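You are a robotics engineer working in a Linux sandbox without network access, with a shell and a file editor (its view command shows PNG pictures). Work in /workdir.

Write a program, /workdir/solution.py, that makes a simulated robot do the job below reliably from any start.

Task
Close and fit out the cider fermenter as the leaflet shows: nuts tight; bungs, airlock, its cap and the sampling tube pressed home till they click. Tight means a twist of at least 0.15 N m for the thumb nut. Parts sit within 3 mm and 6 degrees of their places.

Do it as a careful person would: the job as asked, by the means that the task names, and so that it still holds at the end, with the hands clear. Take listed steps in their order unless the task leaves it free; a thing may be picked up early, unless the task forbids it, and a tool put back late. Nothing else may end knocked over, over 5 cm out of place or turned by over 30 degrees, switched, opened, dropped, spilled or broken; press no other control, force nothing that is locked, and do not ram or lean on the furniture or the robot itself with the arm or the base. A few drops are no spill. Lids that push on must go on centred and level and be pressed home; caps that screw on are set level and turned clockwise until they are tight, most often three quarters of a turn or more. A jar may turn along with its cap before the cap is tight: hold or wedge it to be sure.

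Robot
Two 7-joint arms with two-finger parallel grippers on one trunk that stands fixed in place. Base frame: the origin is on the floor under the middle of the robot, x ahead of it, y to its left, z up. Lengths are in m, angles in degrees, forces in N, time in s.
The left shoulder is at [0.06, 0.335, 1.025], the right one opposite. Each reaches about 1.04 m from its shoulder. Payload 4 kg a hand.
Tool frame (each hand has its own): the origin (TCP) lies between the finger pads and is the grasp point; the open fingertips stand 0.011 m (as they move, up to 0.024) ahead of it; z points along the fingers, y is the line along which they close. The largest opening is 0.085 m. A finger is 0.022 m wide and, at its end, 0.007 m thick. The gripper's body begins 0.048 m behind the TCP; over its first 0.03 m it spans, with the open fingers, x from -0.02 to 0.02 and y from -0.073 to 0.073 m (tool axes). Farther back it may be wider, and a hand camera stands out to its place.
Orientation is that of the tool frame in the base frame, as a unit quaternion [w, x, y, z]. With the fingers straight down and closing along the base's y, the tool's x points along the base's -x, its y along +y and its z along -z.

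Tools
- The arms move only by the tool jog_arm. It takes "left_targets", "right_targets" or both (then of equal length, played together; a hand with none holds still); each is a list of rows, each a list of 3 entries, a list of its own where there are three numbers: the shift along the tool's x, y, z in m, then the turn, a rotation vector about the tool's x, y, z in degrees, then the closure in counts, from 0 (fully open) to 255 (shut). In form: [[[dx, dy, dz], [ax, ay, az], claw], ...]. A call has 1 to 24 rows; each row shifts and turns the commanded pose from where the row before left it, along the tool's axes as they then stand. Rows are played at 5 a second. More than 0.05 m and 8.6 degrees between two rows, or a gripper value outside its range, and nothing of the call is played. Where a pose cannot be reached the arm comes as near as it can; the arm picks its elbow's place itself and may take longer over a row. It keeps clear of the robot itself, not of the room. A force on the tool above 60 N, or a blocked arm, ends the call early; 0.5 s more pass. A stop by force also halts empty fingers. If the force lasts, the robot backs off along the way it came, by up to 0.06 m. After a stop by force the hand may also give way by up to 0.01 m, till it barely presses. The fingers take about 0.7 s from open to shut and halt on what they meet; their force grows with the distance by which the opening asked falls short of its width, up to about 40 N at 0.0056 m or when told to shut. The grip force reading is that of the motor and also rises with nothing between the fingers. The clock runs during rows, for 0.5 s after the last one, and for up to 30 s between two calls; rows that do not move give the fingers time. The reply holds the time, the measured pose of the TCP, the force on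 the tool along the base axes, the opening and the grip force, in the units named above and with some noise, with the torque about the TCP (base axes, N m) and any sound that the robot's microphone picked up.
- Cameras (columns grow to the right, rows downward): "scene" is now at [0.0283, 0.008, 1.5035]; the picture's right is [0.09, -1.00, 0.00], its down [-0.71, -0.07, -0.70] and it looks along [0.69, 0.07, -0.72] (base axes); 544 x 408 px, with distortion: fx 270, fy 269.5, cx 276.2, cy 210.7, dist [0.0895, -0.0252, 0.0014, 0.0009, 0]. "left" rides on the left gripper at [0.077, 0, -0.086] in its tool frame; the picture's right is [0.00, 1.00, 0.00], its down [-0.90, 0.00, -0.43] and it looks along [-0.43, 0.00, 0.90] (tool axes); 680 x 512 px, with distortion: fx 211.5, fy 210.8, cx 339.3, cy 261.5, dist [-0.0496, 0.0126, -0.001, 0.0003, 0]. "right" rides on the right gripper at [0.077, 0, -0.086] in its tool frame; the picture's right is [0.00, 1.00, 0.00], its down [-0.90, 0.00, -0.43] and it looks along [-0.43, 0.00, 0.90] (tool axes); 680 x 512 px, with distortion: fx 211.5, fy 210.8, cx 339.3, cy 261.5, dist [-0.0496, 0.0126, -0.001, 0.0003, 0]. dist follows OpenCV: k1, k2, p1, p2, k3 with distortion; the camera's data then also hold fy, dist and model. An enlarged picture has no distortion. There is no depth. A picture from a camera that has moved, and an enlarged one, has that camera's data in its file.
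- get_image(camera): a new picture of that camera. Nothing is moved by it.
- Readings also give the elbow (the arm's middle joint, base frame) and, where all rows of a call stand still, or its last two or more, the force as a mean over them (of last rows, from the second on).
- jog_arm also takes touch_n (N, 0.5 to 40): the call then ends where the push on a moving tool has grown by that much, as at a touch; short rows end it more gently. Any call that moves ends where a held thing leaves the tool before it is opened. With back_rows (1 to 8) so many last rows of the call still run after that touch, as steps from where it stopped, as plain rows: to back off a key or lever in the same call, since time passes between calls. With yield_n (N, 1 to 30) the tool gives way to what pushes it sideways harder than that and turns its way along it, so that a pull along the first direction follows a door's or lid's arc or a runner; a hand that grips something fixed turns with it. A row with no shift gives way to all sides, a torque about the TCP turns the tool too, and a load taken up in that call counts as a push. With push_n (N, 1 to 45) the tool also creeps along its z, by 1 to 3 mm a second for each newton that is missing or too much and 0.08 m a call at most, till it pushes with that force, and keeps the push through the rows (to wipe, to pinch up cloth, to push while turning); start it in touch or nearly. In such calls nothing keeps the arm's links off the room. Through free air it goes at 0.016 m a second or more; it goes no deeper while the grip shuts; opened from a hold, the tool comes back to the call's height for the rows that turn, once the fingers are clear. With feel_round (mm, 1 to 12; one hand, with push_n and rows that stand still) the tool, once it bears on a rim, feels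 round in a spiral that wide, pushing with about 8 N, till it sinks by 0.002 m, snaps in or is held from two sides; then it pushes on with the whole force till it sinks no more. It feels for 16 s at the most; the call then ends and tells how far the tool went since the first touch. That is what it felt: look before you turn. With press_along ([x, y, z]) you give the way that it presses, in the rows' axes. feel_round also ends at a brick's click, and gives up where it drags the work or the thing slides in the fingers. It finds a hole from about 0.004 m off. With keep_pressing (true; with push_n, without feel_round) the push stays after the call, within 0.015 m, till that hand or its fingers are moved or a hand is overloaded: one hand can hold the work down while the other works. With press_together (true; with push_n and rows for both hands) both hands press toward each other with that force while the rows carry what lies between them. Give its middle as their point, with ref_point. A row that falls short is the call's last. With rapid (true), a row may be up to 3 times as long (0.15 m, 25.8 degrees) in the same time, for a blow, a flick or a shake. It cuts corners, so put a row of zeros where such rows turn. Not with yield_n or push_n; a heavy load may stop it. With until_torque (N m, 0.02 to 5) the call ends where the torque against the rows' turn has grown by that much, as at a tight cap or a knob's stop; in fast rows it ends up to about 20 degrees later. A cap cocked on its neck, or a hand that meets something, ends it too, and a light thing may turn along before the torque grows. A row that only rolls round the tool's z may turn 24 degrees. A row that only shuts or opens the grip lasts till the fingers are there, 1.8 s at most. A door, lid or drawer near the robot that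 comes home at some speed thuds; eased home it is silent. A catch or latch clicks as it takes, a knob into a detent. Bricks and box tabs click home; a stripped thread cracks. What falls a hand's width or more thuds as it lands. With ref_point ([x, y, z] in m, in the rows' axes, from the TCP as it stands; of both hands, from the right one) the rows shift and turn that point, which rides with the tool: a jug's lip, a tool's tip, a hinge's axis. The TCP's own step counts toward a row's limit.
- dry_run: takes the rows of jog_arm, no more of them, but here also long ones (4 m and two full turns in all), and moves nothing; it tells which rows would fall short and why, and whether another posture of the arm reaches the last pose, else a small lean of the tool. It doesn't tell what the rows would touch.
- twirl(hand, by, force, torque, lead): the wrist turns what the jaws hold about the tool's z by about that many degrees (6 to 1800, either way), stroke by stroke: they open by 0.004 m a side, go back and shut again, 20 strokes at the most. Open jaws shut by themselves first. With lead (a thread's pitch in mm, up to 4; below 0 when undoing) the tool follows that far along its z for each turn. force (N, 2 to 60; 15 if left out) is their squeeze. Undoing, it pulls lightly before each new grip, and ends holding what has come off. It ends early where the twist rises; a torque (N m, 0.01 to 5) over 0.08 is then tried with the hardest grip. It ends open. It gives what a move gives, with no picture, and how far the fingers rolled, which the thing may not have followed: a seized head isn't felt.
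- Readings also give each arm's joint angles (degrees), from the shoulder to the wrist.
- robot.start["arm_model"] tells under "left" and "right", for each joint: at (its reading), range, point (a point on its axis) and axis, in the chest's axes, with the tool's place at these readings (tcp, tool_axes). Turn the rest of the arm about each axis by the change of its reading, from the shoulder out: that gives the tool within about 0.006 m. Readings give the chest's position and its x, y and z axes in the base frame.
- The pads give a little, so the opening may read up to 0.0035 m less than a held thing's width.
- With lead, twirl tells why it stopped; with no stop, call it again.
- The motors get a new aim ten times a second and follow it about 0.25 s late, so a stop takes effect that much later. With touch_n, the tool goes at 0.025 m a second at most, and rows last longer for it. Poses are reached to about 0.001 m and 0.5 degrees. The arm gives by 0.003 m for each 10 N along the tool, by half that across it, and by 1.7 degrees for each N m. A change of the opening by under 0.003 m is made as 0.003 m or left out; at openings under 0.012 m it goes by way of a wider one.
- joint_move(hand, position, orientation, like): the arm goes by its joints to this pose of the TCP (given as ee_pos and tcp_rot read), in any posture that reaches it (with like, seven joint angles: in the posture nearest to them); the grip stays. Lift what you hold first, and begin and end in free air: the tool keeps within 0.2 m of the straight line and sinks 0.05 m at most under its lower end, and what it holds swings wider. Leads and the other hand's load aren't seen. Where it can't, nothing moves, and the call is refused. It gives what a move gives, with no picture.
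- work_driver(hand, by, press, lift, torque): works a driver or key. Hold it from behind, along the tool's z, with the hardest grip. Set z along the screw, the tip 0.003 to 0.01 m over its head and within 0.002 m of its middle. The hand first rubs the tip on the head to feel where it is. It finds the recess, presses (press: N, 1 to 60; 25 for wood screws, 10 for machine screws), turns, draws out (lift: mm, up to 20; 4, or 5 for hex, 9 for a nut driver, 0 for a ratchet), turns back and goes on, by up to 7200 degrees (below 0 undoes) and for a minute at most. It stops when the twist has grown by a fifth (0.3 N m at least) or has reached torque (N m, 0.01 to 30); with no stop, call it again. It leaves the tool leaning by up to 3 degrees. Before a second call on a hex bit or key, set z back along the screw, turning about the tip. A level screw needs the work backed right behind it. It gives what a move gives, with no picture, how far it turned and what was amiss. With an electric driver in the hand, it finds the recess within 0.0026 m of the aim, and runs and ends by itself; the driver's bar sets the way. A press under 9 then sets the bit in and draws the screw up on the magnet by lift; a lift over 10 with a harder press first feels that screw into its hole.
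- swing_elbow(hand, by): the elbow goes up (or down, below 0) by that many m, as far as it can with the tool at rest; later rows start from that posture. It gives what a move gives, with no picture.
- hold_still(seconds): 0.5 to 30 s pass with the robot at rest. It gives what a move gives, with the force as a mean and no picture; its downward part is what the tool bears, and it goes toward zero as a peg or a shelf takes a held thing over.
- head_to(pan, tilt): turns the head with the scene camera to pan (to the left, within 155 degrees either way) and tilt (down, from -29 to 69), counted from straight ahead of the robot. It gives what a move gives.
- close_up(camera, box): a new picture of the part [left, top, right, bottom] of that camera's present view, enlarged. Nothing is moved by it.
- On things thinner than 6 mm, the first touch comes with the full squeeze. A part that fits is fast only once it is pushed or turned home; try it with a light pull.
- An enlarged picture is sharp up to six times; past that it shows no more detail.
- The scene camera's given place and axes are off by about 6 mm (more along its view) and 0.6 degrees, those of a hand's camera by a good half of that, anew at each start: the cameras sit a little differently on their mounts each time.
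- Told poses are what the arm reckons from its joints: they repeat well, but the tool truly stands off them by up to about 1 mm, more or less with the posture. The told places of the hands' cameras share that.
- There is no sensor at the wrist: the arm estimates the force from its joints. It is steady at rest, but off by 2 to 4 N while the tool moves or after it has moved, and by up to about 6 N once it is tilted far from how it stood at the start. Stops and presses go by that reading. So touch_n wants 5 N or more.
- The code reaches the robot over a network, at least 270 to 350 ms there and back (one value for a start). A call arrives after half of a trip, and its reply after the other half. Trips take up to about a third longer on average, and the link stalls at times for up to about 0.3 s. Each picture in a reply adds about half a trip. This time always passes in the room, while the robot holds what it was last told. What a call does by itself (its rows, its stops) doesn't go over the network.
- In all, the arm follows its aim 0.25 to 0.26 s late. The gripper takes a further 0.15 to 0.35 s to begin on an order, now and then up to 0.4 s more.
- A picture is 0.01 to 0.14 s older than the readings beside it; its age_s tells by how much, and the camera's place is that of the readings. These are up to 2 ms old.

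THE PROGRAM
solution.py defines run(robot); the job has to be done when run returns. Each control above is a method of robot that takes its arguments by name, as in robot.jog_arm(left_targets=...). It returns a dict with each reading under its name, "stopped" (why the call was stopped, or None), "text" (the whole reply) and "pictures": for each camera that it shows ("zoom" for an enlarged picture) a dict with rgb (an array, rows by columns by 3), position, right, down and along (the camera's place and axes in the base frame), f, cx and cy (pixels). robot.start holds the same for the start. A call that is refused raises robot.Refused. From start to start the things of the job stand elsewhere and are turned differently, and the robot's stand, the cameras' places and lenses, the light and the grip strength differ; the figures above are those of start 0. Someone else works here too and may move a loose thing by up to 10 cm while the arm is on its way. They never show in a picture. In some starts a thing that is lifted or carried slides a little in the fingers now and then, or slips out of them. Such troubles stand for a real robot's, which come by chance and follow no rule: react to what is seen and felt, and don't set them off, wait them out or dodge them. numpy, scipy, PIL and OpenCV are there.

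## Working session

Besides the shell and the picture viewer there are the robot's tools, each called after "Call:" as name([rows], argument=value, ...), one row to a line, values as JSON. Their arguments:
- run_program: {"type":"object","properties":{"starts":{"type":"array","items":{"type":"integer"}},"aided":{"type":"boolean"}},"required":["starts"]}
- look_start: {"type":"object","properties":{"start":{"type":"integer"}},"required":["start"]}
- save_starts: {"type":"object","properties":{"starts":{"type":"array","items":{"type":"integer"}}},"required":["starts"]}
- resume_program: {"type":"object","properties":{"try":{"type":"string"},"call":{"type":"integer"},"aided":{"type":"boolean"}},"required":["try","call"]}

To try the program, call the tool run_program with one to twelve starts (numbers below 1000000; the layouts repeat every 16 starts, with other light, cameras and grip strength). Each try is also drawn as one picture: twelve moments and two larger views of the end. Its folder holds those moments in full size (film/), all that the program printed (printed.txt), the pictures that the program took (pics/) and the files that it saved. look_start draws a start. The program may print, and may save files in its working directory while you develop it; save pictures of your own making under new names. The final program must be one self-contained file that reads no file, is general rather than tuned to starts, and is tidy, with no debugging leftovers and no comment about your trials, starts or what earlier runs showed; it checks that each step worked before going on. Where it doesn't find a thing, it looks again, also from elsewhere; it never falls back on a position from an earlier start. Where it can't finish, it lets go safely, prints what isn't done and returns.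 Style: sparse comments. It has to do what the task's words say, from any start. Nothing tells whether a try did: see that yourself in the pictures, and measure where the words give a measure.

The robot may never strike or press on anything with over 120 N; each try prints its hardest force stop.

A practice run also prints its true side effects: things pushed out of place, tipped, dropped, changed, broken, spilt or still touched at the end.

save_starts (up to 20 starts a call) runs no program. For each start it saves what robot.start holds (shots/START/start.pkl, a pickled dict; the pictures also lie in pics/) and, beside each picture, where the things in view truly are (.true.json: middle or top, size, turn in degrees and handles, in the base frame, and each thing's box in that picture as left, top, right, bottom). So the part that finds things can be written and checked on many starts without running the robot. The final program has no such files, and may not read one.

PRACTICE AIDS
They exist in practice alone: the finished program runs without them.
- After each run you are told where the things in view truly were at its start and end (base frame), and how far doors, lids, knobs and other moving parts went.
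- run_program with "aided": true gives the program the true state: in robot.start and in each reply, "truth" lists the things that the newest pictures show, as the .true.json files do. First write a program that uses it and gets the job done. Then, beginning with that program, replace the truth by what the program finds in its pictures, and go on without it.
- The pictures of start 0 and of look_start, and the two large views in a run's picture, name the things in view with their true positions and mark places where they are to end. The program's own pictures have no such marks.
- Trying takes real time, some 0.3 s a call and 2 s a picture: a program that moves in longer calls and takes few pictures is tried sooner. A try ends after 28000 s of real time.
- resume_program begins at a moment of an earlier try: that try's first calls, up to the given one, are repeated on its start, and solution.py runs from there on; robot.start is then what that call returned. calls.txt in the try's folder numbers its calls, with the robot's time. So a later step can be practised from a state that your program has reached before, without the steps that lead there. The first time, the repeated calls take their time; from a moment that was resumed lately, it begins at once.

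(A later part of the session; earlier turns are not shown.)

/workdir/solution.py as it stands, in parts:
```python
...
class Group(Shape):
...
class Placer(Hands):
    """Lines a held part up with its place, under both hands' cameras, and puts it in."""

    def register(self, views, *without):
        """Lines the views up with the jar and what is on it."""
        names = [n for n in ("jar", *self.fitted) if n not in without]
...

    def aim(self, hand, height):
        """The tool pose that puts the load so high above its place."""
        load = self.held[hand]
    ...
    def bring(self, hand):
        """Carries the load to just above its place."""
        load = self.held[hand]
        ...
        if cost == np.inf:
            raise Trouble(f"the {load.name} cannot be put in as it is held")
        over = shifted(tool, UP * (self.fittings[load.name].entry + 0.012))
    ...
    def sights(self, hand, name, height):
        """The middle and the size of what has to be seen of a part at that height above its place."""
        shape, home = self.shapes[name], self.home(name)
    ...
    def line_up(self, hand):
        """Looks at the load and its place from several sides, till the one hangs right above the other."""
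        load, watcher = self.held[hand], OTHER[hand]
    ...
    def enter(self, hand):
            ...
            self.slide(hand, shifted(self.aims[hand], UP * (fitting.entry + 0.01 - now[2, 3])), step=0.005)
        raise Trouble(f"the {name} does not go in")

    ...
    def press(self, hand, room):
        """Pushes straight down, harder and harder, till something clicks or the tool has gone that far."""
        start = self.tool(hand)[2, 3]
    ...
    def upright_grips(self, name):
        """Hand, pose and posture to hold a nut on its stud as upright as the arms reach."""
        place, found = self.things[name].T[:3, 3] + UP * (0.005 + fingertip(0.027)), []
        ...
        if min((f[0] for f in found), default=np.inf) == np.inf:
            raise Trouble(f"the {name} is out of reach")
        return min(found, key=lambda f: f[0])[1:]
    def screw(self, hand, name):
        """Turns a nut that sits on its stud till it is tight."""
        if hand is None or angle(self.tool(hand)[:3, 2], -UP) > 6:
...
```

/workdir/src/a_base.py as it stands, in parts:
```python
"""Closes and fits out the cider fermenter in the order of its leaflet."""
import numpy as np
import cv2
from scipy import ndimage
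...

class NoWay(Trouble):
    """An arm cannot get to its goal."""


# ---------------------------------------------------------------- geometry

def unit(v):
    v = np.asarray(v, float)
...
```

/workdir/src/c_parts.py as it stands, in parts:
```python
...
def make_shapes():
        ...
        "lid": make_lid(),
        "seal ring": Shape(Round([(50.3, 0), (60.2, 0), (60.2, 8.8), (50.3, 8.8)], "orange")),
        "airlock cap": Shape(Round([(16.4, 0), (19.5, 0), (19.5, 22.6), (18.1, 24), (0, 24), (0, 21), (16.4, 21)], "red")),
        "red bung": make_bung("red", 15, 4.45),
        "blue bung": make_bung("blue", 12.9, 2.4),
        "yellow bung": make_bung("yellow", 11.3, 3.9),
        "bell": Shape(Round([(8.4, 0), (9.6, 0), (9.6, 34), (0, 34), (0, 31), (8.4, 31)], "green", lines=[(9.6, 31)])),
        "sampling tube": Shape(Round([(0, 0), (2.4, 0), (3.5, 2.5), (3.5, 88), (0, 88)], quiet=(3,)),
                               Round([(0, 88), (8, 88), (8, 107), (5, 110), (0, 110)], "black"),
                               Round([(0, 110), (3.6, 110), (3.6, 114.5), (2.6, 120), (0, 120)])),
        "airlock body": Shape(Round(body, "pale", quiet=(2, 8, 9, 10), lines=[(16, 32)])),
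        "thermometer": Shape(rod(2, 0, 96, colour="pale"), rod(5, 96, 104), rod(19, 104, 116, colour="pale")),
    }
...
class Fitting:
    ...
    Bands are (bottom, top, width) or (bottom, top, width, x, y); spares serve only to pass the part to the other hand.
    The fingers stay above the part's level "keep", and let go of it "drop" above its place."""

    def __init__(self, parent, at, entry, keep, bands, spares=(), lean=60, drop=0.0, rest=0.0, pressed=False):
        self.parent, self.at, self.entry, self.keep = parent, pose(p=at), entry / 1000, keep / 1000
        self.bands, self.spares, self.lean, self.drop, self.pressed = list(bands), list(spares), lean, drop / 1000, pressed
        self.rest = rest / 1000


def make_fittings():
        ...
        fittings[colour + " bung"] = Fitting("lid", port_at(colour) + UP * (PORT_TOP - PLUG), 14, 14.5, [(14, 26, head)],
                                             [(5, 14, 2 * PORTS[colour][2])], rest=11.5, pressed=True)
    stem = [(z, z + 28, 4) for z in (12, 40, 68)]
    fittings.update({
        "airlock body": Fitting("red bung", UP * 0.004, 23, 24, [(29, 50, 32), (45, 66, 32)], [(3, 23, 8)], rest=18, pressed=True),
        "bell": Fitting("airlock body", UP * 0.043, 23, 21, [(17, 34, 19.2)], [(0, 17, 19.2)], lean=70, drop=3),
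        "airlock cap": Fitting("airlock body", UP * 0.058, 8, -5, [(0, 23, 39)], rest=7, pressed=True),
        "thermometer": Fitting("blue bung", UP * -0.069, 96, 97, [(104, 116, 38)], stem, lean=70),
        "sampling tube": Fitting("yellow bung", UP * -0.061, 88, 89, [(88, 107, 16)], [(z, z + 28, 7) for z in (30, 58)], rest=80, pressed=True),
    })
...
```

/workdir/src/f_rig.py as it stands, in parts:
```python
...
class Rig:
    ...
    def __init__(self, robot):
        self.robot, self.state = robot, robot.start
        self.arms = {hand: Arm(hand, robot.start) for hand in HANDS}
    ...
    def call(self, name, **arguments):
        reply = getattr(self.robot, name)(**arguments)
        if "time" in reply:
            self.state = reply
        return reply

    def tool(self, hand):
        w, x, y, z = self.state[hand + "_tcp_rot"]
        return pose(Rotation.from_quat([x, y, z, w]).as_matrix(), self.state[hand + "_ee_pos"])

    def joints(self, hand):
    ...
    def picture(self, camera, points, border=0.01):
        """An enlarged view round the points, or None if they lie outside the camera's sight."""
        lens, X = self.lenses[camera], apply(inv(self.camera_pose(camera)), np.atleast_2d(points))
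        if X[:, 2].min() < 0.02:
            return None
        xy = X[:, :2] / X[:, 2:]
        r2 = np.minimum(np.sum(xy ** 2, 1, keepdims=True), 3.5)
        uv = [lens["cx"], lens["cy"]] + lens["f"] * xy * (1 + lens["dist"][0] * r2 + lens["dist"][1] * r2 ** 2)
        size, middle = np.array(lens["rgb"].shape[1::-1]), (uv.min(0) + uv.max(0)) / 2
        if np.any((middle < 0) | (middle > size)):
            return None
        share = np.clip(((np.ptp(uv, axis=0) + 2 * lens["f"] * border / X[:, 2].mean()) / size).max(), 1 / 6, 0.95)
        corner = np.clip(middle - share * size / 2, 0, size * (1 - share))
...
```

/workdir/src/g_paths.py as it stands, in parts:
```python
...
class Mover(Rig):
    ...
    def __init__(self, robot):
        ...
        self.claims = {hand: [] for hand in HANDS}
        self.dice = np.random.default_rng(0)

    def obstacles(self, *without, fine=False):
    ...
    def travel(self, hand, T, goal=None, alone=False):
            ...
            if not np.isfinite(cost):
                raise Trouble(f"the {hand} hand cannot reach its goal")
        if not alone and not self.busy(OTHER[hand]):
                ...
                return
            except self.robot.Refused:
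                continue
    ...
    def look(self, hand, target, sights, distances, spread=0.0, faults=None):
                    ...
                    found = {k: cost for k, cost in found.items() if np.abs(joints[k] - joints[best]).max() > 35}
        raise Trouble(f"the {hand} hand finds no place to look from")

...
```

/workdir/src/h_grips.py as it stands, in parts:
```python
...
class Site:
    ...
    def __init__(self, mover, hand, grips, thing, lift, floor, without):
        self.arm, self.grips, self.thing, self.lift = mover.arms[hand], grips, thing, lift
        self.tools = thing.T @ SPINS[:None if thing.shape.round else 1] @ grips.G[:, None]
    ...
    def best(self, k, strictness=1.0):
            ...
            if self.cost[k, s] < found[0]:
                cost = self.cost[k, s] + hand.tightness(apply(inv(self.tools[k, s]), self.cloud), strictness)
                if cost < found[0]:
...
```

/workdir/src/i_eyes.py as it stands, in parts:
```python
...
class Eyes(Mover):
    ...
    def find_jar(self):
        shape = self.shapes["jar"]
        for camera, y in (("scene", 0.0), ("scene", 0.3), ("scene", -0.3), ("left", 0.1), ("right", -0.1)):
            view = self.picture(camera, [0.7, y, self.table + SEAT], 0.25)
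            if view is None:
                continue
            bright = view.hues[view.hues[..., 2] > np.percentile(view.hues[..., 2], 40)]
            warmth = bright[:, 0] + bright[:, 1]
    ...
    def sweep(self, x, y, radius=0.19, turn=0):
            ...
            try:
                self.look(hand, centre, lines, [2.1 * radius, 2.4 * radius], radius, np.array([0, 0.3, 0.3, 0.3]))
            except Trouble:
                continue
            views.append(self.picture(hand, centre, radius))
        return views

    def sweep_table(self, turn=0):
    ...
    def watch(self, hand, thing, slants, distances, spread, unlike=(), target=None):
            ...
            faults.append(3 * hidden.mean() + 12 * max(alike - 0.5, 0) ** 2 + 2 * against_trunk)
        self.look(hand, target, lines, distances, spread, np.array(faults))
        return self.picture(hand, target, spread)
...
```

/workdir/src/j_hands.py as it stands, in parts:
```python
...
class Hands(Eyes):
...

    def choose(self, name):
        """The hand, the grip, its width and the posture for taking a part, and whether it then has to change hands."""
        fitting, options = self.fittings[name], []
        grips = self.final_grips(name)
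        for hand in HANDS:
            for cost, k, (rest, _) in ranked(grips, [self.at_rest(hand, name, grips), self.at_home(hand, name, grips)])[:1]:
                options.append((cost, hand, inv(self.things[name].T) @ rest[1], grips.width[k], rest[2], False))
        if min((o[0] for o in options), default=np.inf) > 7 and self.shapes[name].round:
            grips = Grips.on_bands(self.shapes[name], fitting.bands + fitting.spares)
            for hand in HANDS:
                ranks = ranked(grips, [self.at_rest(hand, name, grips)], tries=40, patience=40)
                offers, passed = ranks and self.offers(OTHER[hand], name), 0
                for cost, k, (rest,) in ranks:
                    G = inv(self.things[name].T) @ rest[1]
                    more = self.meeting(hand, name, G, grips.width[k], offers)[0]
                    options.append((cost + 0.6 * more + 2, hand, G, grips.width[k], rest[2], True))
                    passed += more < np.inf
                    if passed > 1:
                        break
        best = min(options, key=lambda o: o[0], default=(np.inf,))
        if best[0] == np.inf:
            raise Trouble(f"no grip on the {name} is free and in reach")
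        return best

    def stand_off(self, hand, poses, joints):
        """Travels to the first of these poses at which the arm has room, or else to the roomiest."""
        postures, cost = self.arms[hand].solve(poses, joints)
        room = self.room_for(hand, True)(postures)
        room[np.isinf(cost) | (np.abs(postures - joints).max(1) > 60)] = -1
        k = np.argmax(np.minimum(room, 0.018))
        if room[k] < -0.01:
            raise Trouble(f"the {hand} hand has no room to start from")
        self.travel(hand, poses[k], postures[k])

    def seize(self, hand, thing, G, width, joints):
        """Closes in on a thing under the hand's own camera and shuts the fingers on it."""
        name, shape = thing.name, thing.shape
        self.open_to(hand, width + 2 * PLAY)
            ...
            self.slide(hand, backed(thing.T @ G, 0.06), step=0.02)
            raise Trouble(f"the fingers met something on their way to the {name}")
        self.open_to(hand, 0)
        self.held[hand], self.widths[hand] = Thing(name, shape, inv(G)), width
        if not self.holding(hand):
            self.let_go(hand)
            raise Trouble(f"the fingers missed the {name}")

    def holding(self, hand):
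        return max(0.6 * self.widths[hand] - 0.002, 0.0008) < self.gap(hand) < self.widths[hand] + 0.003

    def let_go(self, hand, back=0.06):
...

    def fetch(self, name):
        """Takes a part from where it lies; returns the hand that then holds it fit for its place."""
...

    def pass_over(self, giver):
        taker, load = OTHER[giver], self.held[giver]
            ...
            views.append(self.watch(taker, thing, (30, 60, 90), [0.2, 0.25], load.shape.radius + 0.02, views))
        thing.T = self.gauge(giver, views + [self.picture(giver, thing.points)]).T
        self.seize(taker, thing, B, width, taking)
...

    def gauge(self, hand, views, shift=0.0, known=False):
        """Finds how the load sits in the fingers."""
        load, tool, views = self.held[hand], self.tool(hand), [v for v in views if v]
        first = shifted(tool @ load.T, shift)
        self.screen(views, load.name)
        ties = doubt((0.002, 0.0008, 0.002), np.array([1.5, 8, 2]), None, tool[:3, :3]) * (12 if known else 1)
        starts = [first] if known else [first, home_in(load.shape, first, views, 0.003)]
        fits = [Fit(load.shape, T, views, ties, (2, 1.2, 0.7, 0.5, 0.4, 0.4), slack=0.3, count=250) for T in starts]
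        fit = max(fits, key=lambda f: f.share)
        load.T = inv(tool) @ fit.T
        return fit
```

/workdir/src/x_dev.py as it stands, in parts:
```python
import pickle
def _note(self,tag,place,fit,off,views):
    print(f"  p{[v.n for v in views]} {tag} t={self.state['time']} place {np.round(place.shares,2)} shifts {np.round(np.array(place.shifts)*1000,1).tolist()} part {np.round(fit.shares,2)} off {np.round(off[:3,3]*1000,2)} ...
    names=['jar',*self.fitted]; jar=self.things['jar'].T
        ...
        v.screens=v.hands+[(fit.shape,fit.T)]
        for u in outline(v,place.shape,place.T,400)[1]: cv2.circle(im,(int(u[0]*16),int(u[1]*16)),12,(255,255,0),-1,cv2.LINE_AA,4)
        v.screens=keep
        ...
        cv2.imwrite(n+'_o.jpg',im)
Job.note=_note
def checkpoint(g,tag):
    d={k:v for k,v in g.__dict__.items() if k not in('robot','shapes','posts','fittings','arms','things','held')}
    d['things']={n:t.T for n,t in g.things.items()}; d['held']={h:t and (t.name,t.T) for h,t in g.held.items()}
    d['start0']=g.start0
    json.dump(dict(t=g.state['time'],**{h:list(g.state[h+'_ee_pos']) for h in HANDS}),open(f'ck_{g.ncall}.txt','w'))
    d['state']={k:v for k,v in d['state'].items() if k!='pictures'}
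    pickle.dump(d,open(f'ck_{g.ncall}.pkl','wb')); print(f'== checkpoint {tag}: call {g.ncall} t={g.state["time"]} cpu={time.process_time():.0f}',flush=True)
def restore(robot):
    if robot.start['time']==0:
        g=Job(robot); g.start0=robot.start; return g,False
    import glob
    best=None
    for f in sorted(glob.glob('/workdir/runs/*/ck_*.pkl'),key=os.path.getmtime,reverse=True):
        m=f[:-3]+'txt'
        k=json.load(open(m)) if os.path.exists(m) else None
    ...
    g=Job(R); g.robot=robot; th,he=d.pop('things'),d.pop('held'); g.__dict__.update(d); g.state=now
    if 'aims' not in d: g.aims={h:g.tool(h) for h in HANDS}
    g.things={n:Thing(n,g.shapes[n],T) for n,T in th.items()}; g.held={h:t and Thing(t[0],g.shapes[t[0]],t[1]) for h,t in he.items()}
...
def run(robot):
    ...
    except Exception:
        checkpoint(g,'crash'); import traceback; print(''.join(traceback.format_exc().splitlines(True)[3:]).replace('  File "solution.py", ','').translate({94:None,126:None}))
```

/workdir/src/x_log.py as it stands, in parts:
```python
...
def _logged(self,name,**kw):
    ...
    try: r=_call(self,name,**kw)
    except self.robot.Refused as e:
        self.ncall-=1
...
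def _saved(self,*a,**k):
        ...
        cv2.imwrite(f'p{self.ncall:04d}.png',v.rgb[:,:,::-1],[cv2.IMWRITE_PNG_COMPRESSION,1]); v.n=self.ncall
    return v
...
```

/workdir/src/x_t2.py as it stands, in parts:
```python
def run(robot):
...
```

```bash
cd /workdir && rm -rf bak/src3 && cp -r src bak/src3 && python3 - <<'E'
import re
def sub(f,a,b,c=1):
    s=open('src/'+f).read(); assert s.count(a)>=1,(f,a); open('src/'+f,'w').write(s.replace(a,b) if c==0 else s.replace(a,b,c))
sub('a_base.py','import numpy as np\n','import copy\nimport re\nfrom contextlib import suppress\n\nimport numpy as np\n')
sub('a_base.py','''class NoWay(Trouble):
    """An arm cannot get to its goal."""
''','''class NoWay(Trouble):
    """An arm cannot get to its goal."""


class Refusal(Trouble):
    """The robot did not accept a call."""
''')
# parts
sub('c_parts.py','''    The fingers stay above the part's level "keep", and let go of it "drop" above its place."""

    def __init__(self, parent, at, entry, keep, bands, spares=(), lean=60, drop=0.0, rest=0.0, pressed=False):
        self.parent, self.at, self.entry, self.keep = parent, pose(p=at), entry / 1000, keep / 1000
        self.bands, self.spares, self.lean, self.drop, self.pressed = list(bands), list(spares), lean, drop / 1000, pressed
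        self.rest = rest / 1000
''','''    The fingers stay above the part's level "keep", and let go of it "drop" above its place; it may stick "rest" above that.
    A part that clicks home has a level and an opening at which the fingertips can press on it."""

    def __init__(self, parent, at, entry, keep, bands, spares=(), lean=60, drop=0.0, rest=0.0, pressed=()):
        self.parent, self.at, self.entry, self.keep = parent, pose(p=at), entry / 1000, keep / 1000
        self.bands, self.spares, self.lean, self.drop, self.rest = list(bands), list(spares), lean, drop / 1000, rest / 1000
        self.pressed = [size / 1000 for size in pressed]
''')
sub('c_parts.py','rest=11.5, pressed=True)','rest=11.5, pressed=(27, 13))')
sub('c_parts.py','UP * 0.004, 23, 24, [(29, 50, 32), (45, 66, 32)], [(3, 23, 8)], rest=18, pressed=True)','UP * 0.0036, 23.4, 24, [(29, 50, 32), (45, 66, 32)], [(3, 23, 8)],\n                                rest=18, pressed=(66, 24))')
sub('c_parts.py','UP * 0.058, 8, -5, [(0, 23, 39)], rest=7, pressed=True)','UP * 0.0595, 6.5, -5, [(0, 23, 39)], rest=5, pressed=(24, 13))')
sub('c_parts.py','UP * -0.061, 88, 89, [(88, 107, 16)], [(z, z + 28, 7) for z in (30, 58)], rest=80, pressed=True)','UP * -0.062, 89, 89, [(88, 107, 16)], [(z, z + 28, 7) for z in (30, 58)],\n                                 rest=8, pressed=(109, 12))')
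# rig
sub('f_rig.py','''        reply = getattr(self.robot, name)(**arguments)
        if "time" in reply:
            self.state = reply
        return reply
''','''        try:
            reply = getattr(self.robot, name)(**arguments)
        except self.robot.Refused as refusal:
            raise Refusal(f"{name} was refused: {refusal}") from None
        if "time" in reply:
            self.state = reply
        self.clicked |= bool(re.search("heard:.*(snap|click)", reply["text"]))
        return reply
''')
sub('f_rig.py','self.robot, self.state = robot, robot.start','self.robot, self.state, self.clicked = robot, robot.start, False')
sub('f_rig.py','''        """An enlarged view round the points, or None if they lie outside the camera's sight."""
        lens, X = self.lenses[camera], apply(inv(self.camera_pose(camera)), np.atleast_2d(points))
        if X[:, 2].min() < 0.02:
            return None
        xy = X[:, :2] / X[:, 2:]
''','''        """An enlarged view round the points."""
        lens, X = self.lenses[camera], apply(inv(self.camera_pose(camera)), np.atleast_2d(points))
        xy = X[:, :2] / np.maximum(X[:, 2:], 0.01)
''')
sub('f_rig.py','''        if np.any((middle < 0) | (middle > size)):
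            return None
''','''        if X[:, 2].min() < 0.02 or np.any((middle < 0) | (middle > size)):
            raise Trouble(f"the {camera} camera does not see the place")
''')
s=open('src/f_rig.py').read()
s+='''
    def pictures(self, cameras, points, border=0.01):
        """Views from those of the cameras that see the points."""
        views = []
        for camera in cameras:
            with suppress(Trouble):
                views.append(self.picture(camera, points, border))
        return views
'''
open('src/f_rig.py','w').write(s)
sub('g_paths.py','except self.robot.Refused:','except Refusal:')
sub('g_paths.py','        self.dice = np.random.default_rng(0)\n','        self.dice, self.strictness = np.random.default_rng(0), 1.0\n')
sub('h_grips.py','self.arm, self.grips, self.thing, self.lift = mover.arms[hand], grips, thing, lift','self.arm, self.grips, self.thing, self.strictness = mover.arms[hand], grips, thing, mover.strictness')
sub('h_grips.py','self.cloud), strictness)','self.cloud), strictness * self.strictness)')
sub('i_eyes.py','''        for camera, y in (("scene", 0.0), ("scene", 0.3), ("scene", -0.3), ("left", 0.1), ("right", -0.1)):
            view = self.picture(camera, [0.7, y, self.table + SEAT], 0.25)
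            if view is None:
                continue
''','''        tries = (("scene", 0.0), ("scene", 0.3), ("scene", -0.3), ("left", 0.1), ("right", -0.1))
        for view in (view for camera, y in tries for view in self.pictures([camera], [0.7, y, self.table + SEAT], 0.25)):
            camera = view.camera
''')
sub('i_eyes.py','''            try:
                self.look(hand, centre, lines, [2.1 * radius, 2.4 * radius], radius, np.array([0, 0.3, 0.3, 0.3]))
            except Trouble:
                continue
            views.append(self.picture(hand, centre, radius))
''','''            with suppress(NoWay):
                self.look(hand, centre, lines, [2.1 * radius, 2.4 * radius], radius, np.array([0, 0.3, 0.3, 0.3]))
                views.append(self.picture(hand, centre, radius))
''')
sub('g_paths.py','raise Trouble(f"the {hand} hand finds no place to look from")','raise NoWay(f"the {hand} hand finds no place to look from")')
sub('g_paths.py','raise Trouble(f"the {hand} hand cannot reach its goal")','raise NoWay(f"the {hand} hand cannot reach its goal")')
sub('i_eyes.py','        self.look(hand, target, lines, distances, spread, np.array(faults))','        self.look(hand, target, lines, distances, spread, faults + self.dice.uniform(0, 0.2 + 3 * (1 - self.strictness), len(lines)))')
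# hands
s=open('src/j_hands.py').read()
a=s.index('    def choose(self, name):'); b=s.index('    def stand_off(')
s=s[:a]+'''    def choose(self, name):
        """Cost, hand, grip, width and posture for taking a part, and whether it then has to change hands."""
        fitting, options = self.fittings[name], [(np.inf,)]
        grips = self.final_grips(name)
        for hand in HANDS:
            for cost, k, (rest, _) in ranked(grips, [self.at_rest(hand, name, grips), self.at_home(hand, name, grips)])[:1]:
                options.append((cost, hand, inv(self.things[name].T) @ rest[1], grips.width[k], rest[2], False))
        if min(o[0] for o in options) > 7 and self.shapes[name].round:
            grips = Grips.on_bands(self.shapes[name], fitting.bands + fitting.spares)
            for hand in HANDS:
                ranks = ranked(grips, [self.at_rest(hand, name, grips)], tries=40, patience=40)
                offers, passed = ranks and self.offers(OTHER[hand], name), 0
                for cost, k, (rest,) in ranks:
                    G = inv(self.things[name].T) @ rest[1]
                    more = self.meeting(hand, name, G, grips.width[k], offers)[0]
                    options.append((cost + 0.6 * more + 2, hand, G, grips.width[k], rest[2], True))
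                    passed += more < np.inf
                    if passed > 1:
                        break
        return min(options, key=lambda o: o[0])

    def choose_any(self, name):
        """The like for a part that is only to be put down elsewhere."""
        fitting, shape, options = self.fittings[name], self.shapes[name], [(np.inf,)]
        grips = Grips.on_bands(shape, fitting.bands + fitting.spares)
        if shape.height > 0.05:
            grips.cost += np.maximum(np.abs(angle(grips.G[:, :3, 2], -UP) - 75) / 10 - 2, 0) ** 2
        for hand in HANDS:
            for cost, k, (rest,) in ranked(grips, [self.at_rest(hand, name, grips)])[:1]:
                options.append((cost, hand, inv(self.things[name].T) @ rest[1], grips.width[k], rest[2], False))
        return min(options, key=lambda o: o[0])

'''+s[b:]
s=s.replace('''    def seize(self, hand, thing, G, width, joints):
        """Closes in on a thing under the hand's own camera and shuts the fingers on it."""
''','''    def close_in(self, hand, thing, G, width, joints):
        """Brings the fingers to a pose on a thing, under the hand's own camera."""
''')
s=s.replace('''            raise Trouble(f"the fingers met something on their way to the {name}")
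        self.open_to(hand, 0)
        self.held[hand], self.widths[hand] = Thing(name, shape, inv(G)), width
        if not self.holding(hand):
            self.let_go(hand)
            raise Trouble(f"the fingers missed the {name}")
''','''            raise Trouble(f"the fingers met something on their way to the {name}")

    def seize(self, hand, thing, G, width, joints):
        self.close_in(hand, thing, G, width, joints)
        self.open_to(hand, 0)
        self.held[hand], self.widths[hand] = Thing(thing.name, thing.shape, inv(G)), width
        if not self.holding(hand):
            self.let_go(hand)
            raise Trouble(f"the fingers missed the {thing.name}")
''')
a=s.index('    def fetch(self, name):'); b=s.index('    def pass_over(')
s=s[:a]+'''    def take(self, name, plan):
        _, hand, G, width, joints, passing = plan
        rise = self.rise(name)
        self.seize(hand, self.things[name], G, width, joints)
        del self.things[name]
        self.lift_out(hand, rise)
        self.check_load(hand)
        return self.pass_over(hand) if passing else hand

    def fetch(self, name):
        """Takes a part from where it lies; returns the hand that then holds it fit for its place.

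        A part that lies awkwardly is first put down anew, and a neighbour in the way is put aside."""
        for limit in (8, 12, 30):
            self.locate(name)
            plan = self.choose(name)
            if plan[0] < limit:
                return self.take(name, plan)
            moved, shift = name, self.choose_any(name)
            if shift[0] > 8:
                moved = self.blocker(name, plan[0])
                if moved:
                    self.locate(moved)
                    shift = self.choose_any(moved)
            if moved and shift[0] < 12:
                self.put_down(self.take(moved, shift))
            elif plan[0] < np.inf:
                return self.take(name, plan)
            else:
                break
        raise Trouble(f"no grip on the {name} is free and in reach")

    def blocker(self, name, cost):
        """A loose neighbour without which the part would be easier to take."""
        apart = {n: norm(t.middle - self.things[name].middle) for n, t in self.things.items() if n in self.fittings and n not in (name, *self.fitted)}
        for other in sorted((n for n in apart if apart[n] < 0.16), key=apart.get)[:3]:
            thing = self.things.pop(other)
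            helps = self.choose(name)[0] < cost - 3
            self.things[other] = thing
            if helps:
                return other

    def put_down(self, hand):
        """Lays the load on a free spot: upright if it can stand so, and else with its top towards the arm."""
        load, arm, count = self.held[hand], self.arms[hand], 6000
        shape, tips = load.shape, [90] if load.shape.height > 0.05 else [0, 90, 180] if load.shape.round and not load.shape.hollow else [0]
        tips = self.dice.choice(tips, count).astype(float)
        R = rot(UP, self.dice.uniform(0, 360, count)) @ rot([0, 1, 0], tips) @ rot(UP, self.dice.uniform(0, 360, count))
        T = pose(R, self.dice.uniform([0.58, -0.55, 0], [0.82, 0.55, 0], (count, 3)) - R @ shape.middle)
        T = T[angle((T @ inv(load.T))[:, :3, 2], -UP) < 55]
        points, tips = apply(T, shape.skin(0.004)[::len(shape.skin(0.004)) // 60 + 1]), angle(T[:, :3, 2], UP)
        floor, cloud = self.floor(points, 0.02).max(1), self.obstacles(load.name)
        T[:, 2, 3] += floor - points[..., 2].min(1)
        apart = cKDTree(cloud[cloud[:, 2] > self.floor(cloud) + 0.003, :2]).query(points[..., :2])[0].min(1)
        tools = T @ inv(load.T)
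        joints, cost = arm.solve(shifted(tools, UP * 0.05))
        cost += arm.solve(tools)[1] + 3 * np.maximum(1 - apart / 0.1, 0) + (angle(tools[:, :3, 2], -UP) / 40) ** 2
        cost += tips / 60 + np.sin(np.radians(tips)) * angle(T[:, :3, 2], arm.shoulder - T[:, :3, 3]) / 45
        low = apply(tools, Gripper(self.widths[hand] + 2 * PLAY).corners.reshape(-1, 3))[..., 2].min(1) - floor
        cost[(floor > self.floor(points, -0.02).min(1)) | (apart < 0.03) | (low < -0.006)] = np.inf
        cost += 200 * np.maximum(0.001 - low, 0)
        ranks = np.argsort(cost)[:min(np.isfinite(cost).sum(), 100)]
        ranks = ranks[self.room_for(hand, True)(joints[ranks]) > 0.02] if len(ranks) else ranks
        if not len(ranks):
            raise Trouble(f"there is no place to put the {load.name} down")
        self.travel(hand, shifted(tools[ranks[0]], UP * 0.05), joints[ranks[0]])
        self.check_load(hand)
        self.slide(hand, shifted(tools[ranks[0]], UP * 0.02), step=0.01)
        self.slide(hand, shifted(tools[ranks[0]], UP * -0.002), step=0.002, touch_n=6)
        self.release(hand)

    def release(self, hand, back=0.05):
        """Leaves the load where it is."""
        load = self.held[hand]
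        self.things[load.name] = Thing(load.name, load.shape, self.tool(hand) @ load.T)
        if back:
            self.let_go(hand, back)
        self.held[hand], self.claims[hand] = None, []

'''+s[b:]
s=s.replace('thing.T = self.gauge(giver, views + [self.picture(giver, thing.points)]).T','thing.T = self.gauge(giver, views + self.pictures([giver], thing.points)).T')
a=s.index('    def gauge(')
s=s[:a]+'''    def gauge(self, hand, views, shift=0.0, known=False):
        """Finds how the load sits in the fingers; the hand may have moved a little since a view was taken."""
        load, tool, views = self.held[hand], self.tool(hand), [copy.copy(view) for view in views]
        first = shifted(tool @ load.T, shift)
        for view in views:
            moved = tool @ inv(view.hands[HANDS.index(hand)][1])
            view.T, view.hands = moved @ view.T, [(shape, moved @ T) for shape, T in view.hands]
        self.screen(views, load.name)
        ties = doubt((0.002, 0.0008, 0.002), np.array([1.5, 8, 2]), None, tool[:3, :3])

        def fitted(T, ties):
            return Fit(load.shape, T, views, ties, (2, 1.2, 0.7, 0.5, 0.4, 0.4), slack=0.3, count=250)

        fits = [fitted(first, ties * (12 if known else 1))]
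        if not known or fits[0].share < 0.45:
            fits.append(fitted(home_in(load.shape, first, views, 0.003), ties))
        if max(f.share for f in fits) < 0.45:
            swung = [turned(first, rot(tool[:3, 1], a), tool[:3, 3] + 0.008 * tool[:3, 2]) for a in (0.0, -12.0, 12.0, -25.0, 25.0)]
            fits += [fitted(home_in(load.shape, T, views, 0.007), ties) for T in swung]
        fit = max(fits, key=lambda f: f.share)
        if fit.share < 0.3:
            raise Trouble(f"the {load.name} could not be made out in the fingers")
        load.T = inv(tool) @ fit.T
        return fit
'''
open('src/j_hands.py','w').write(s)
E
cat > src/k_place.py <<'E'


# ---------------------------------------------------------------- putting things in their places

NUT_TORQUE = 0.25


class Placer(Hands):
    """Lines a held part up with its place, under both hands' cameras, and puts it in."""

    def register(self, views, *without):
        """Lines the views up with the jar and what is on it."""
        names = [n for n in ("jar", *self.fitted) if n not in without]
        first = self.things["jar"].T
        group = Group([(self.shapes[n], inv(first) @ self.things[n].T) for n in names])
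        self.screen(views, *names)
        for view in views:
            view.screens += [(load.shape, view.hands[HANDS.index(hand)][1] @ load.T) for hand, load in self.held.items() if load]
        fit = Fit(group, first, views, doubt((0.001, 0.001, 0.0002), 0.03, 0.5), slack=3, count=400)
        if fit.share < 0.45:
            loose = doubt((0.02, 0.02, 0.0002), 0.03, 5)
            fits = [Fit(group, first @ pose(rot(UP, a)), views, loose, (5, 3, 2, 1.2, 0.7, 0.5), 3, search=0.015, count=400) for a in (0, -5, 5)]
            fit = max([fit] + [f for f in fits if f.share > fit.share + 0.1], key=lambda f: f.share)
        if fit.share < 0.3:
            raise Trouble("the jar could not be made out")
        fit.shifts = [T[:3, 3] - view.eye for T, view in zip(fit.poses, views)]
        for name in ("jar", *self.fitted):
            self.things[name].T = fit.T @ inv(first) @ self.things[name].T
        return fit.keep()

    def aim(self, hand, height):
        """The tool pose that puts the load so high above its place."""
        load = self.held[hand]
        now, goal = self.aims[hand] @ load.T, shifted(self.home(load.name), UP * height)
        if load.shape.round:
            goal[:3, :3] = align(now[:3, 2], goal[:3, 2]) @ now[:3, :3]
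        return goal @ inv(load.T)

    def offset(self, name):
        """How far a part is beside its place and above it, and how much it is tilted or turned."""
        hand = next((h for h in HANDS if self.held[h] and self.held[h].name == name), None)
        off = inv(self.home(name)) @ (self.tool(hand) @ self.held[hand].T if hand else self.things[name].T)
        return norm(off[:2, 3]), off[2, 3], angle(off[:3, 2], UP) if self.shapes[name].round else np.degrees(norm(rotvec(off[:3, :3])))

    def height(self, hand):
        return self.offset(self.held[hand].name)[1]

    def is_in(self, name):
        """Whether a part is in its place as far as it goes without pressing or screwing."""
        fitting, (aside, above, tilt) = self.fittings[name], self.offset(name)
        depth = min(fitting.entry - 0.0012, fitting.rest + 0.012) if fitting.rest else fitting.drop + 0.002
        return above < depth and aside < 0.002 + 0.05 * fitting.entry and tilt < 6

    def way_home(self, hand):
        """Cost, tool pose and posture that put the load in its place as it is held."""
        load = self.held[hand]
        grips = Grips(inv(load.T)[None], np.array([self.widths[hand]]), np.zeros(1), np.zeros(1, int))
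        return self.at_home(hand, load.name, grips).best(0, 0.5)

    def bring(self, hand):
        """Carries the load to just above its place."""
        load = self.held[hand]
        cost, tool, joints = self.way_home(hand)
        if cost == np.inf:
            raise Trouble(f"the {load.name} cannot be put in as it is held")
        over = shifted(tool, UP * (self.fittings[load.name].entry + 0.012))
        starts = np.array([shifted(backed(over, b), UP * h) for b, h in ((0, 0.03), (0.02, 0.02), (0.03, 0.04), (0.05, 0.06))])
        self.claims[hand] = list(self.arms[hand].solve(np.array([tool, over, backed(tool, 0.05)]), joints)[0])
        self.make_way(OTHER[hand])
        self.stand_off(hand, starts, joints)
        self.check_load(hand)
        self.settle(hand, over)

    def make_way(self, hand):
        if self.room_for(hand)(self.joints(hand)[None])[0] < self.MARGIN:
            claims, self.claims[OTHER[hand]] = self.claims[OTHER[hand]], []
            self.park(hand)
            self.claims[OTHER[hand]] = claims

    def sights(self, name, height):
        """The middle and the size of what has to be seen of a part at that height above its place."""
        shape, home = self.shapes[name], self.home(name)
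        points = np.vstack([apply(shifted(home, UP * height), shape.skin(0.004)), apply(home, UP * self.fittings[name].entry)])
        middle = (points.min(0) + points.max(0)) / 2
        return middle, max(norm(points - middle).max() + 0.015, 0.04)

    def measure(self, hand, views, known=True, older=()):
        """Finds the load and its place in the same views; returns how far its foot was off and how unsure that still is."""
        self.check_load(hand)
        load, before, place = self.held[hand], self.held[hand].T, self.register(views)
        fit = self.gauge(hand, [*views, *older], 0 if known else place.shifts[0], known)
        lever = np.hstack([np.eye(3), np.cross(fit.T[:3, :3] @ -load.shape.middle, np.eye(3))])[:2]
        unsure = np.sqrt(np.linalg.eigvalsh(lever @ fit.spread @ lever.T).max())
        change = inv(before) @ load.T
        self.note(load.name, place, fit, change, views, unsure)
        return norm(change[:2, 3]) + 0.02 * norm(rotvec(change[:3, :3])), unsure

    def line_up(self, hand):
        """Looks at the load and its place from several sides, till the one hangs right above the other."""
        load, watcher = self.held[hand], OTHER[hand]
        entry = self.fittings[load.name].entry
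        target, spread = self.sights(load.name, entry + 0.01)
        near, older, move = max(0.17, 2.1 * spread), [], True
        self.open_to(watcher, MAX_GAP)
        for turn in range(5):
            views = self.pictures([hand], target, spread)
            if move:
                thing = Thing(load.name, load.shape, self.tool(hand) @ load.T)
                views.append(self.watch(watcher, thing, (40, 52, 64), [near, near + 0.05, near + 0.11], spread, older or views, target))
            else:
                views.append(self.picture(watcher, target, spread))
            change, unsure = self.measure(hand, views, turn > 0 and not move, older)
            self.settle(hand, self.aim(hand, entry + 0.005))
            move = turn == 1 and (unsure > 0.0003 or entry > 0.09)
            if move:
                older = views[-1:]
            elif turn and change < 0.0007:
                return

    def glance(self, hand):
        with suppress(Trouble):
            self.measure(hand, self.pictures((hand, OTHER[hand]), *self.sights(self.held[hand].name, self.height(hand))))
        self.check_load(hand)

    def lower(self, hand):
        """Lowers the load till it is in its place or bears on something."""
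        fitting = self.fittings[self.held[hand].name]
        for _ in range(3):
            before = self.height(hand)
            self.slide(hand, self.aim(hand, fitting.drop or -0.002), step=0.0015, touch_n=6)
            self.check_load(hand)
            if self.height(hand) < fitting.drop + fitting.rest + 0.001 or self.height(hand) > before - 0.001:
                break

    def enter(self, hand):
        """Puts the load into its place as far as it goes without force; a stem that bears on the rim feels for the bore."""
        name = self.held[hand].name
        fitting = self.fittings[name]
        for _ in range(3):
            self.line_up(hand)
            self.lower(hand)
            if self.shapes[name].height > 0.05 and self.height(hand) > fitting.entry - 0.004:
                reply = self.bear_down(hand, 8, 4, feel_round=3)
                print("   felt", tail(reply), self.height(hand))
                self.bear_down(hand, 1.5)
                self.lower(hand)
            self.glance(hand)
            print("   entered", name, np.round(np.array(self.offset(name)) * (1000, 1000, 1), 1))
            if self.is_in(name):
                return
            self.draw_out(hand)
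        raise Trouble(f"the {name} does not go in")

    def draw_out(self, hand):
        rise = self.fittings[self.held[hand].name].entry + 0.012 - self.height(hand)
        self.slide(hand, shifted(self.aims[hand], UP * max(rise, 0)), step=0.005)

    def bear_down(self, hand, push, rows=10, **options):
        along = self.tool(hand)[:3, :3].T @ -UP
        return self.play(hand, self.still(hand, rows), push_n=push, press_along=along.tolist(), **(options or {"yield_n": 2}))

    def press(self, hand, room):
        """Pushes straight down, harder and harder, till something clicks or the tool has gone that far."""
        start = self.tool(hand)[2, 3]
        for push in (10, 15, 20, 25, 30, 35, 40, 45, 45):
            reply = self.bear_down(hand, push)
            print("   press", push, self.force(hand), round((start - self.tool(hand)[2, 3]) * 1000, 1), round(room * 1000, 1), tail(reply))
            if self.clicked or reply["stopped"] or start - self.tool(hand)[2, 3] > room:
                break
        self.bear_down(hand, 1.5, 14)

    def thumb(self, name):
        """Presses a part home with the fingertips."""
        thing, (level, gap) = self.things[name], self.fittings[name].pressed
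        tilts = np.array([0, 5, -5, 10, -10, 15, -15, 20, -20, 27, -27, 35, -35.0])
        R = np.array([tool_axes(0.0, tilt) for tilt in tilts])
        edges = np.column_stack([-0.011 * np.sign(R[:, 2, 0].round(3)), 0 * tilts, 0 * tilts + fingertip(gap)])
        G = pose(R, UP * (level + 0.005) - np.einsum("kij,kj->ki", R, edges))
        grips = Grips(G, np.full(len(G), gap - 2 * PLAY), (tilts / 15) ** 2, np.arange(len(G)))
        options = [(cost, hand, site[1], site[2]) for hand in HANDS
                   for cost, _, (site,) in ranked(grips, [Site(self, hand, grips, thing, UP * 0.02, self.floor, (name,))])]
        if not options:
            raise Trouble(f"the {name} cannot be reached to press it")
        _, hand, tool, joints = min(options, key=lambda o: o[0])
        self.close_in(hand, thing, inv(thing.T) @ tool, gap - 2 * PLAY, joints)
        self.slide(hand, shifted(self.aims[hand], UP * -0.01), step=0.0015, touch_n=6)
        self.press(hand, self.offset(name)[1] + 0.006)
        self.slide(hand, shifted(self.aims[hand], UP * 0.012), backed(shifted(self.aims[hand], UP * 0.012), 0.04), step=0.01)

    def upright_grips(self, name):
        """Hand, pose and posture to hold a nut on its stud as upright as the arms reach."""
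        place, found = self.things[name].T[:3, 3] + UP * (0.005 + fingertip(0.027)), []
        for hand in HANDS:
            arm = self.arms[hand]
            for lean in range(9):
                R = tool_axes(azimuth(place - arm.shoulder), float(lean)) @ rot(UP, np.arange(-90, 91, 30.0))
                joints, cost = arm.solve(pose(R, place))
                if arm.slack(backed(pose(R[0], place), 0.03)) > 0.004:
                    found.append((cost.min() + lean / 2, hand, pose(R[cost.argmin()], place), joints[cost.argmin()]))
        if min((f[0] for f in found), default=np.inf) == np.inf:
            raise Trouble(f"the {name} is out of reach")
        return min(found, key=lambda f: f[0])[1:]

    def screw(self, hand, name):
        """Turns a nut that sits on its stud till it is tight."""
        if hand is None or angle(self.tool(hand)[:3, 2], -UP) > 6:
            if hand:
                self.release(hand)
            hand, tool, joints = self.upright_grips(name)
            self.seize(hand, self.things[name], inv(self.things[name].T) @ tool, 0.027, joints)
        self.release(hand, 0)
        self.claims[hand] = [self.joints(hand) * (1, 1, 1, 1, 1, 1, 0) + (0, 0, 0, 0, 0, 0, q) for q in range(-150, 151, 60)]
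        self.make_way(OTHER[hand])
        rolled, top = 0, self.tool(hand)[2, 3] - self.offset(name)[1]
        while rolled < 3600:
            reply = self.call("twirl", hand=hand, by=1800, force=20, torque=NUT_TORQUE, lead=1.0)
            self.aims[hand] = self.tool(hand)
            print("   twirl", tail(reply), round((self.tool(hand)[2, 3] - top) * 1000, 1), round(angle(self.tool(hand)[:3, 2], -UP), 1))
            rolled += max(abs(reply.get("fingers rolled", 600)), 400)
            if "stopped" in reply["text"]:
                break
        self.claims[hand] = []
        self.let_go(hand, 0.035)
        return "rose to the torque" in reply["text"]

    def inspect(self, name, views):
        """Looks how a part sits in its place; tells whether it was seen there."""
        shape = self.shapes[name]
        self.register(views, name)
        self.screen(views, name)
        home, ties = self.home(name), doubt(0.003, 3, 0.1 if shape.round else 1)
        starts = [shifted(home, UP * z) for z in (0, 0.003, 0.007)] + [self.things[name].T] * (name in self.things)
        fit = max((Fit(shape, T, views, ties, (2, 1.2, 0.7, 0.5, 0.4), slack=0.3, count=250) for T in starts), key=lambda f: f.share)
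        colour = np.sum([np.hstack(agreement(view, shape, fit.T[None], 0.002, True)[1:]) for view in views], 0)
        self.things[name] = Thing(name, shape, fit.T)
        print("   inspect", name, [v.n for v in views], np.round(fit.shares, 2), np.round(colour, 2), np.round(np.array(self.offset(name)) * (1000, 1000, 1), 1))
        self.note(name, None, fit, np.eye(4), views, 0)
        return fit.share > 0.35 and colour[0] > 0.3 * colour[1]

    def is_home(self, name):
        """Checks a part's seat from where the hands are and, if that leaves doubt, from two sides."""
        shape, home = self.shapes[name], self.home(name)
        target = apply(home, UP * (shape.height + self.fittings[name].entry) / 2)
        spread = max(min(shape.radius, 0.1) + 0.02, 0.04)
        for careful in (False, True):
            views = [] if careful else self.pictures(HANDS, target, spread)
            near = max(0.17, 2.1 * spread)
            while len(views) < 1 + careful:
                views.append(self.watch(self.free_hand(target), Thing(name, shape, home), (45, 57, 68), [near, near + 0.06], spread, views, target))
            seen = False
            with suppress(Trouble):
                seen = self.inspect(name, views)
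            if seen and np.all(np.abs(self.offset(name)) < np.array([0.002, 0.002, 4]) * (1.25 if careful else 1)):
                return True
        if not seen:
            self.things.pop(name, None)
            self.find(name, target)
        return False
E
cat > src/l_job.py <<'E'


# ---------------------------------------------------------------- the job

class Job(Placer):
    """Goes through the leaflet's steps, and tries a step again where it fails."""

    ATTEMPTS = 6

    def survey(self):
        for hand in HANDS:
            self.park(hand)
        self.find_jar()
        self.calibrate()
        views = self.sweep_table()
        for name in (*self.BOARDS, "lid", "seal ring", "red bung", "blue bung", "yellow bung", "airlock cap", "bell", *NUTS,
                     "sampling tube", "airlock body", "thermometer"):
            self.search(name, views)
        self.map_clutter(views)
        for name in self.BOARDS:
            if name not in self.things:
                self.find(name)

    def share_out_nuts(self):
        """Gives each stud the nut that gets there more easily."""
        if all(name in self.things for name in NUTS):
            costs = []
            for _ in range(2):
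                costs.append(sum(min(self.choose(name)[0], 20) for name in NUTS))
                self.swap_nuts()
            if costs[1] < costs[0]:
                self.swap_nuts()

    def swap_nuts(self):
        first, second = (self.things[name] for name in NUTS)
        first.T, second.T = second.T, first.T

    def holder(self):
        return next((hand for hand in HANDS if self.held[hand]), None)

    def install(self, name):
        fitting, hand = self.fittings[name], self.holder()
        if not ((hand or name in self.things) and self.is_in(name) and (hand or fitting.rest)):
            hand = hand or self.fetch(name)
            if self.way_home(hand)[0] == np.inf:
                hand = self.pass_over(hand)
            print(name, hand, self.gap(hand), "lean", round(angle(self.tool(hand)[:3, 2], -UP)), self.state["time"])
            self.bring(hand)
            self.clicked = False
            self.enter(hand)
        if name in NUTS:
            if not self.screw(hand, name):
                self.is_home(name)
                raise Trouble(f"the {name} did not get tight")
        elif hand:
            if fitting.pressed and not self.clicked:
                self.press(hand, self.height(hand) + 0.004)
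            self.release(hand)
        if fitting.pressed and not self.clicked:
            self.is_home(name)
            if self.is_in(name):
                self.thumb(name)
        if not self.is_home(name):
            raise Trouble(f"the {name} does not sit in its place")
        if fitting.pressed and not self.clicked:
            if self.strictness > 0.85:
                raise Trouble(f"the {name} has not clicked")
            self.doubts.append(f"the {name} sits in its place, but no click was heard")
        off = inv(self.home(name)) @ self.things[name].T
        self.things[name].T = self.home(name) @ (pose(rot(UP, azimuth(off[:3, 0])), off[:3, 3] * (1, 1, 0)) if name == "lid" else np.eye(4))
        self.fitted.append(name)
        self.clicked = False

    def recover(self, name, afresh):
        """Gets the hands clear after a step went wrong, and finds out what became of their load."""
        for hand in HANDS:
            self.aims[hand], self.claims[hand] = self.tool(hand), []
        self.call("hold_still", seconds=1.0)
        lost = {}
        for hand in HANDS:
            load = self.held[hand]
            if load and (not self.holding(hand) or self.held[OTHER[hand]] and self.holding(OTHER[hand])):
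                lost[load.name] = apply(self.tool(hand) @ load.T, load.shape.middle)
                self.let_go(hand, 0.04)
        hand = self.holder()
        if hand and not (self.held[hand].name == name and self.is_in(name)):
            if self.offset(self.held[hand].name)[0] < 0.02:
                self.draw_out(hand)
            if afresh or self.held[hand].name != name:
                self.put_down(hand)
        for part, place in lost.items() if not hand else ():
            if part == name and norm((place - self.home(name)[:3, 3])[:2]) < 0.03:
                self.is_home(name)
            else:
                self.find(part, place)

    def persist(self, step, *parts):
        for attempt in range(self.ATTEMPTS):
            self.strictness = 1 - 0.1 * attempt
            try:
                if attempt:
                    with suppress(Trouble):
                        self.recover(*parts or [None], attempt % 2 == 0)
                return step(*parts)
            except (Trouble, ArithmeticError, LookupError, ValueError) as trouble:
                print(f"Trouble: {trouble}.")
                self.oops(trouble)
        raise Trouble("it failed too often")

    def wind_up(self):
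        with suppress(Trouble):
            if self.holder():
                self.recover(None, True)
        for hand in HANDS:
            with suppress(Trouble):
                self.park(hand)

    def work(self):
        self.doubts = []
        try:
            self.persist(self.survey)
            for name in self.fittings:
                if name == NUTS[0]:
                    self.share_out_nuts()
                self.persist(self.install, name)
        except Trouble as trouble:
            print(f"Giving up: {trouble}.")
        self.wind_up()
        left = [name for name in self.fittings if name not in self.fitted]
        print("Not done: " + ", ".join(left) + "." if left else "The fermenter is closed and fitted out.", *self.doubts, sep="\n")
E
python3 - <<'E'
s=open('/workdir/src/x_log.py').read()
s=s.replace("except self.robot.Refused as e:","except Refusal as e:")
s=s.replace("cv2.imwrite(f'p{self.ncall:04d}.png',v.rgb[:,:,::-1],[cv2.IMWRITE_PNG_COMPRESSION,1]); v.n=self.ncall","cv2.imwrite(f'p{self.ncall:04d}.png',v.rgb[:,:,::-1],[cv2.IMWRITE_PNG_COMPRESSION,1]); v.n=self.ncall")
s+='''
import builtins
def print(*a,**k):
    with open('out.txt','a') as f: builtins.print(*a,**{**k,'file':f})
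    with open('log.txt','a') as f: builtins.print('>>',*a,**{**k,'file':f})
'''
open('/workdir/src/x_log.py','w').write(s)
s=open('/workdir/src/x_dev.py').read()
s=s.replace('def _note(self,tag,place,fit,off,views):\n    print(f"  p{[v.n for v in views]} {tag} t={self.state[\'time\']} place {np.round(place.shares,2)} shifts {np.round(np.array(place.shifts)*1000,1).tolist()} part {np.round(fit.shares,2)} off {np.round(off[:3,3]*1000,2)} {np.round(np.degrees(rotvec(off[:3,:3])),1)}")',
 'def _note(self,tag,place,fit,off,views,unsure):\n    if place: print(f"  p{[v.n for v in views]} place {np.round(place.shares,2)} sh {np.round(norm(np.array(place.shifts))*1000,1).tolist()} part {np.round(fit.shares,2)} off {np.round(off[:3,3]*1000,1)} {np.round(np.degrees(rotvec(off[:3,:3])),1)} u{unsure*1000:.2f}")')
s=s.replace("        for u in outline(v,place.shape,place.T,400)[1]:","        for u in outline(v,place.shape,place.T,400)[1] if place else ():")
s=s.replace("Job.note=_note","""Job.note=_note
def _oops(self,e):
    import traceback
    print('      at',' < '.join(f'{f.name}:{f.lineno}' for f in traceback.extract_tb(e.__traceback__)[:0:-1]),type(e).__name__,'call',self.ncall); self.troubles=getattr(self,'troubles',0)+1
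    checkpoint(self,'trouble')
Job.oops=_oops
def _wrap(cls,n,show):
    f=getattr(cls,n)
    def w(self,*a,**k):
        r=f(self,*a,**k); print('  ',n,a[0] if a else '',show(self,a,r),'#',self.ncall); return r
    setattr(cls,n,w)
_plan=lambda s,a,r: (round(r[0],1),r[1],'tilt',round(angle(r[2][:3,2],-UP)),'w',r[3],'HO'*r[5]) if len(r)>1 else 'none'
_wrap(Hands,'choose',_plan); _wrap(Hands,'choose_any',_plan); _wrap(Hands,'put_down',lambda s,a,r:''); _wrap(Hands,'pass_over',lambda s,a,r:s.gap(r))
_wrap(Hands,'seize',lambda s,a,r:(a[1].name,s.gap(a[0]))); _wrap(Eyes,'find',lambda s,a,r:s.things[a[0]].middle); _wrap(Placer,'thumb',lambda s,a,r:s.clicked)
_wrap(Eyes,'locate',lambda s,a,r:(s.things[a[0]].middle,round(angle(r.T[:3,2],UP)),round(r.merit,2)))""")
s=s.replace("    if 'aims' not in d:","    g.doubts=d.get('doubts',[])\n    if 'aims' not in d:")
s=s.replace("print(''.join(traceback.format_exc()","builtins.print(''.join(traceback.format_exc()")
open('/workdir/src/x_dev.py','w').write(s)
E
cat > src/x_t4.py <<'E'
def main(g,res):
    g.doubts=[]
    try:
        if not res or 'lid board' not in g.things: g.persist(g.survey); checkpoint(g,'survey')
        for name in g.fittings:
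            if name in g.fitted: continue
            if name==NUTS[0] and not g.holder(): g.share_out_nuts()
            g.persist(g.install,name)
            checkpoint(g,name)
            if name==UNTIL: return
    except Trouble as e: print('GIVING UP',e)
    g.wind_up()
    builtins.print('fitted',len(g.fitted),'troubles',getattr(g,'troubles',0),g.doubts,'t',g.state['time'],'cpu',round(time.process_time()))
UNTIL=None
E
./build.sh x_log.py x_dev.py x_t4.py && python3 -m pyflakes solution.py | head; python3 -c "
import pickle;d=pickle.load(open('runs/021_start0/ck_476.pkl','rb'));print([k for k in d['state']])"; ls runs/018_start0/ck*; grep -c . runs/018_start0/calls.txt
```

```text
['stopped', 'text', 'time', 'left_ee_pos', 'left_tcp_rot', 'left_wrist_force', 'left_wrist_torque', 'left_finger_gap', 'left_grip_force', 'left_joint angles', 'left_elbow', 'right_ee_pos', 'right_tcp_rot', 'right_wrist_force', 'right_wrist_torque', 'right_finger_gap', 'right_grip_force', 'right_joint angles', 'right_elbow', "right joints allow a turn about the tool's z of", 'chest position', 'chest axes', 'head pan, tilt', 'truth']
runs/018_start0/ck_166.pkl
runs/018_start0/ck_166.txt
runs/018_start0/ck_219.pkl
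runs/018_start0/ck_219.txt
runs/018_start0/ck_246.pkl
runs/018_start0/ck_246.txt
246
python3.13: No module named pyflakes
```

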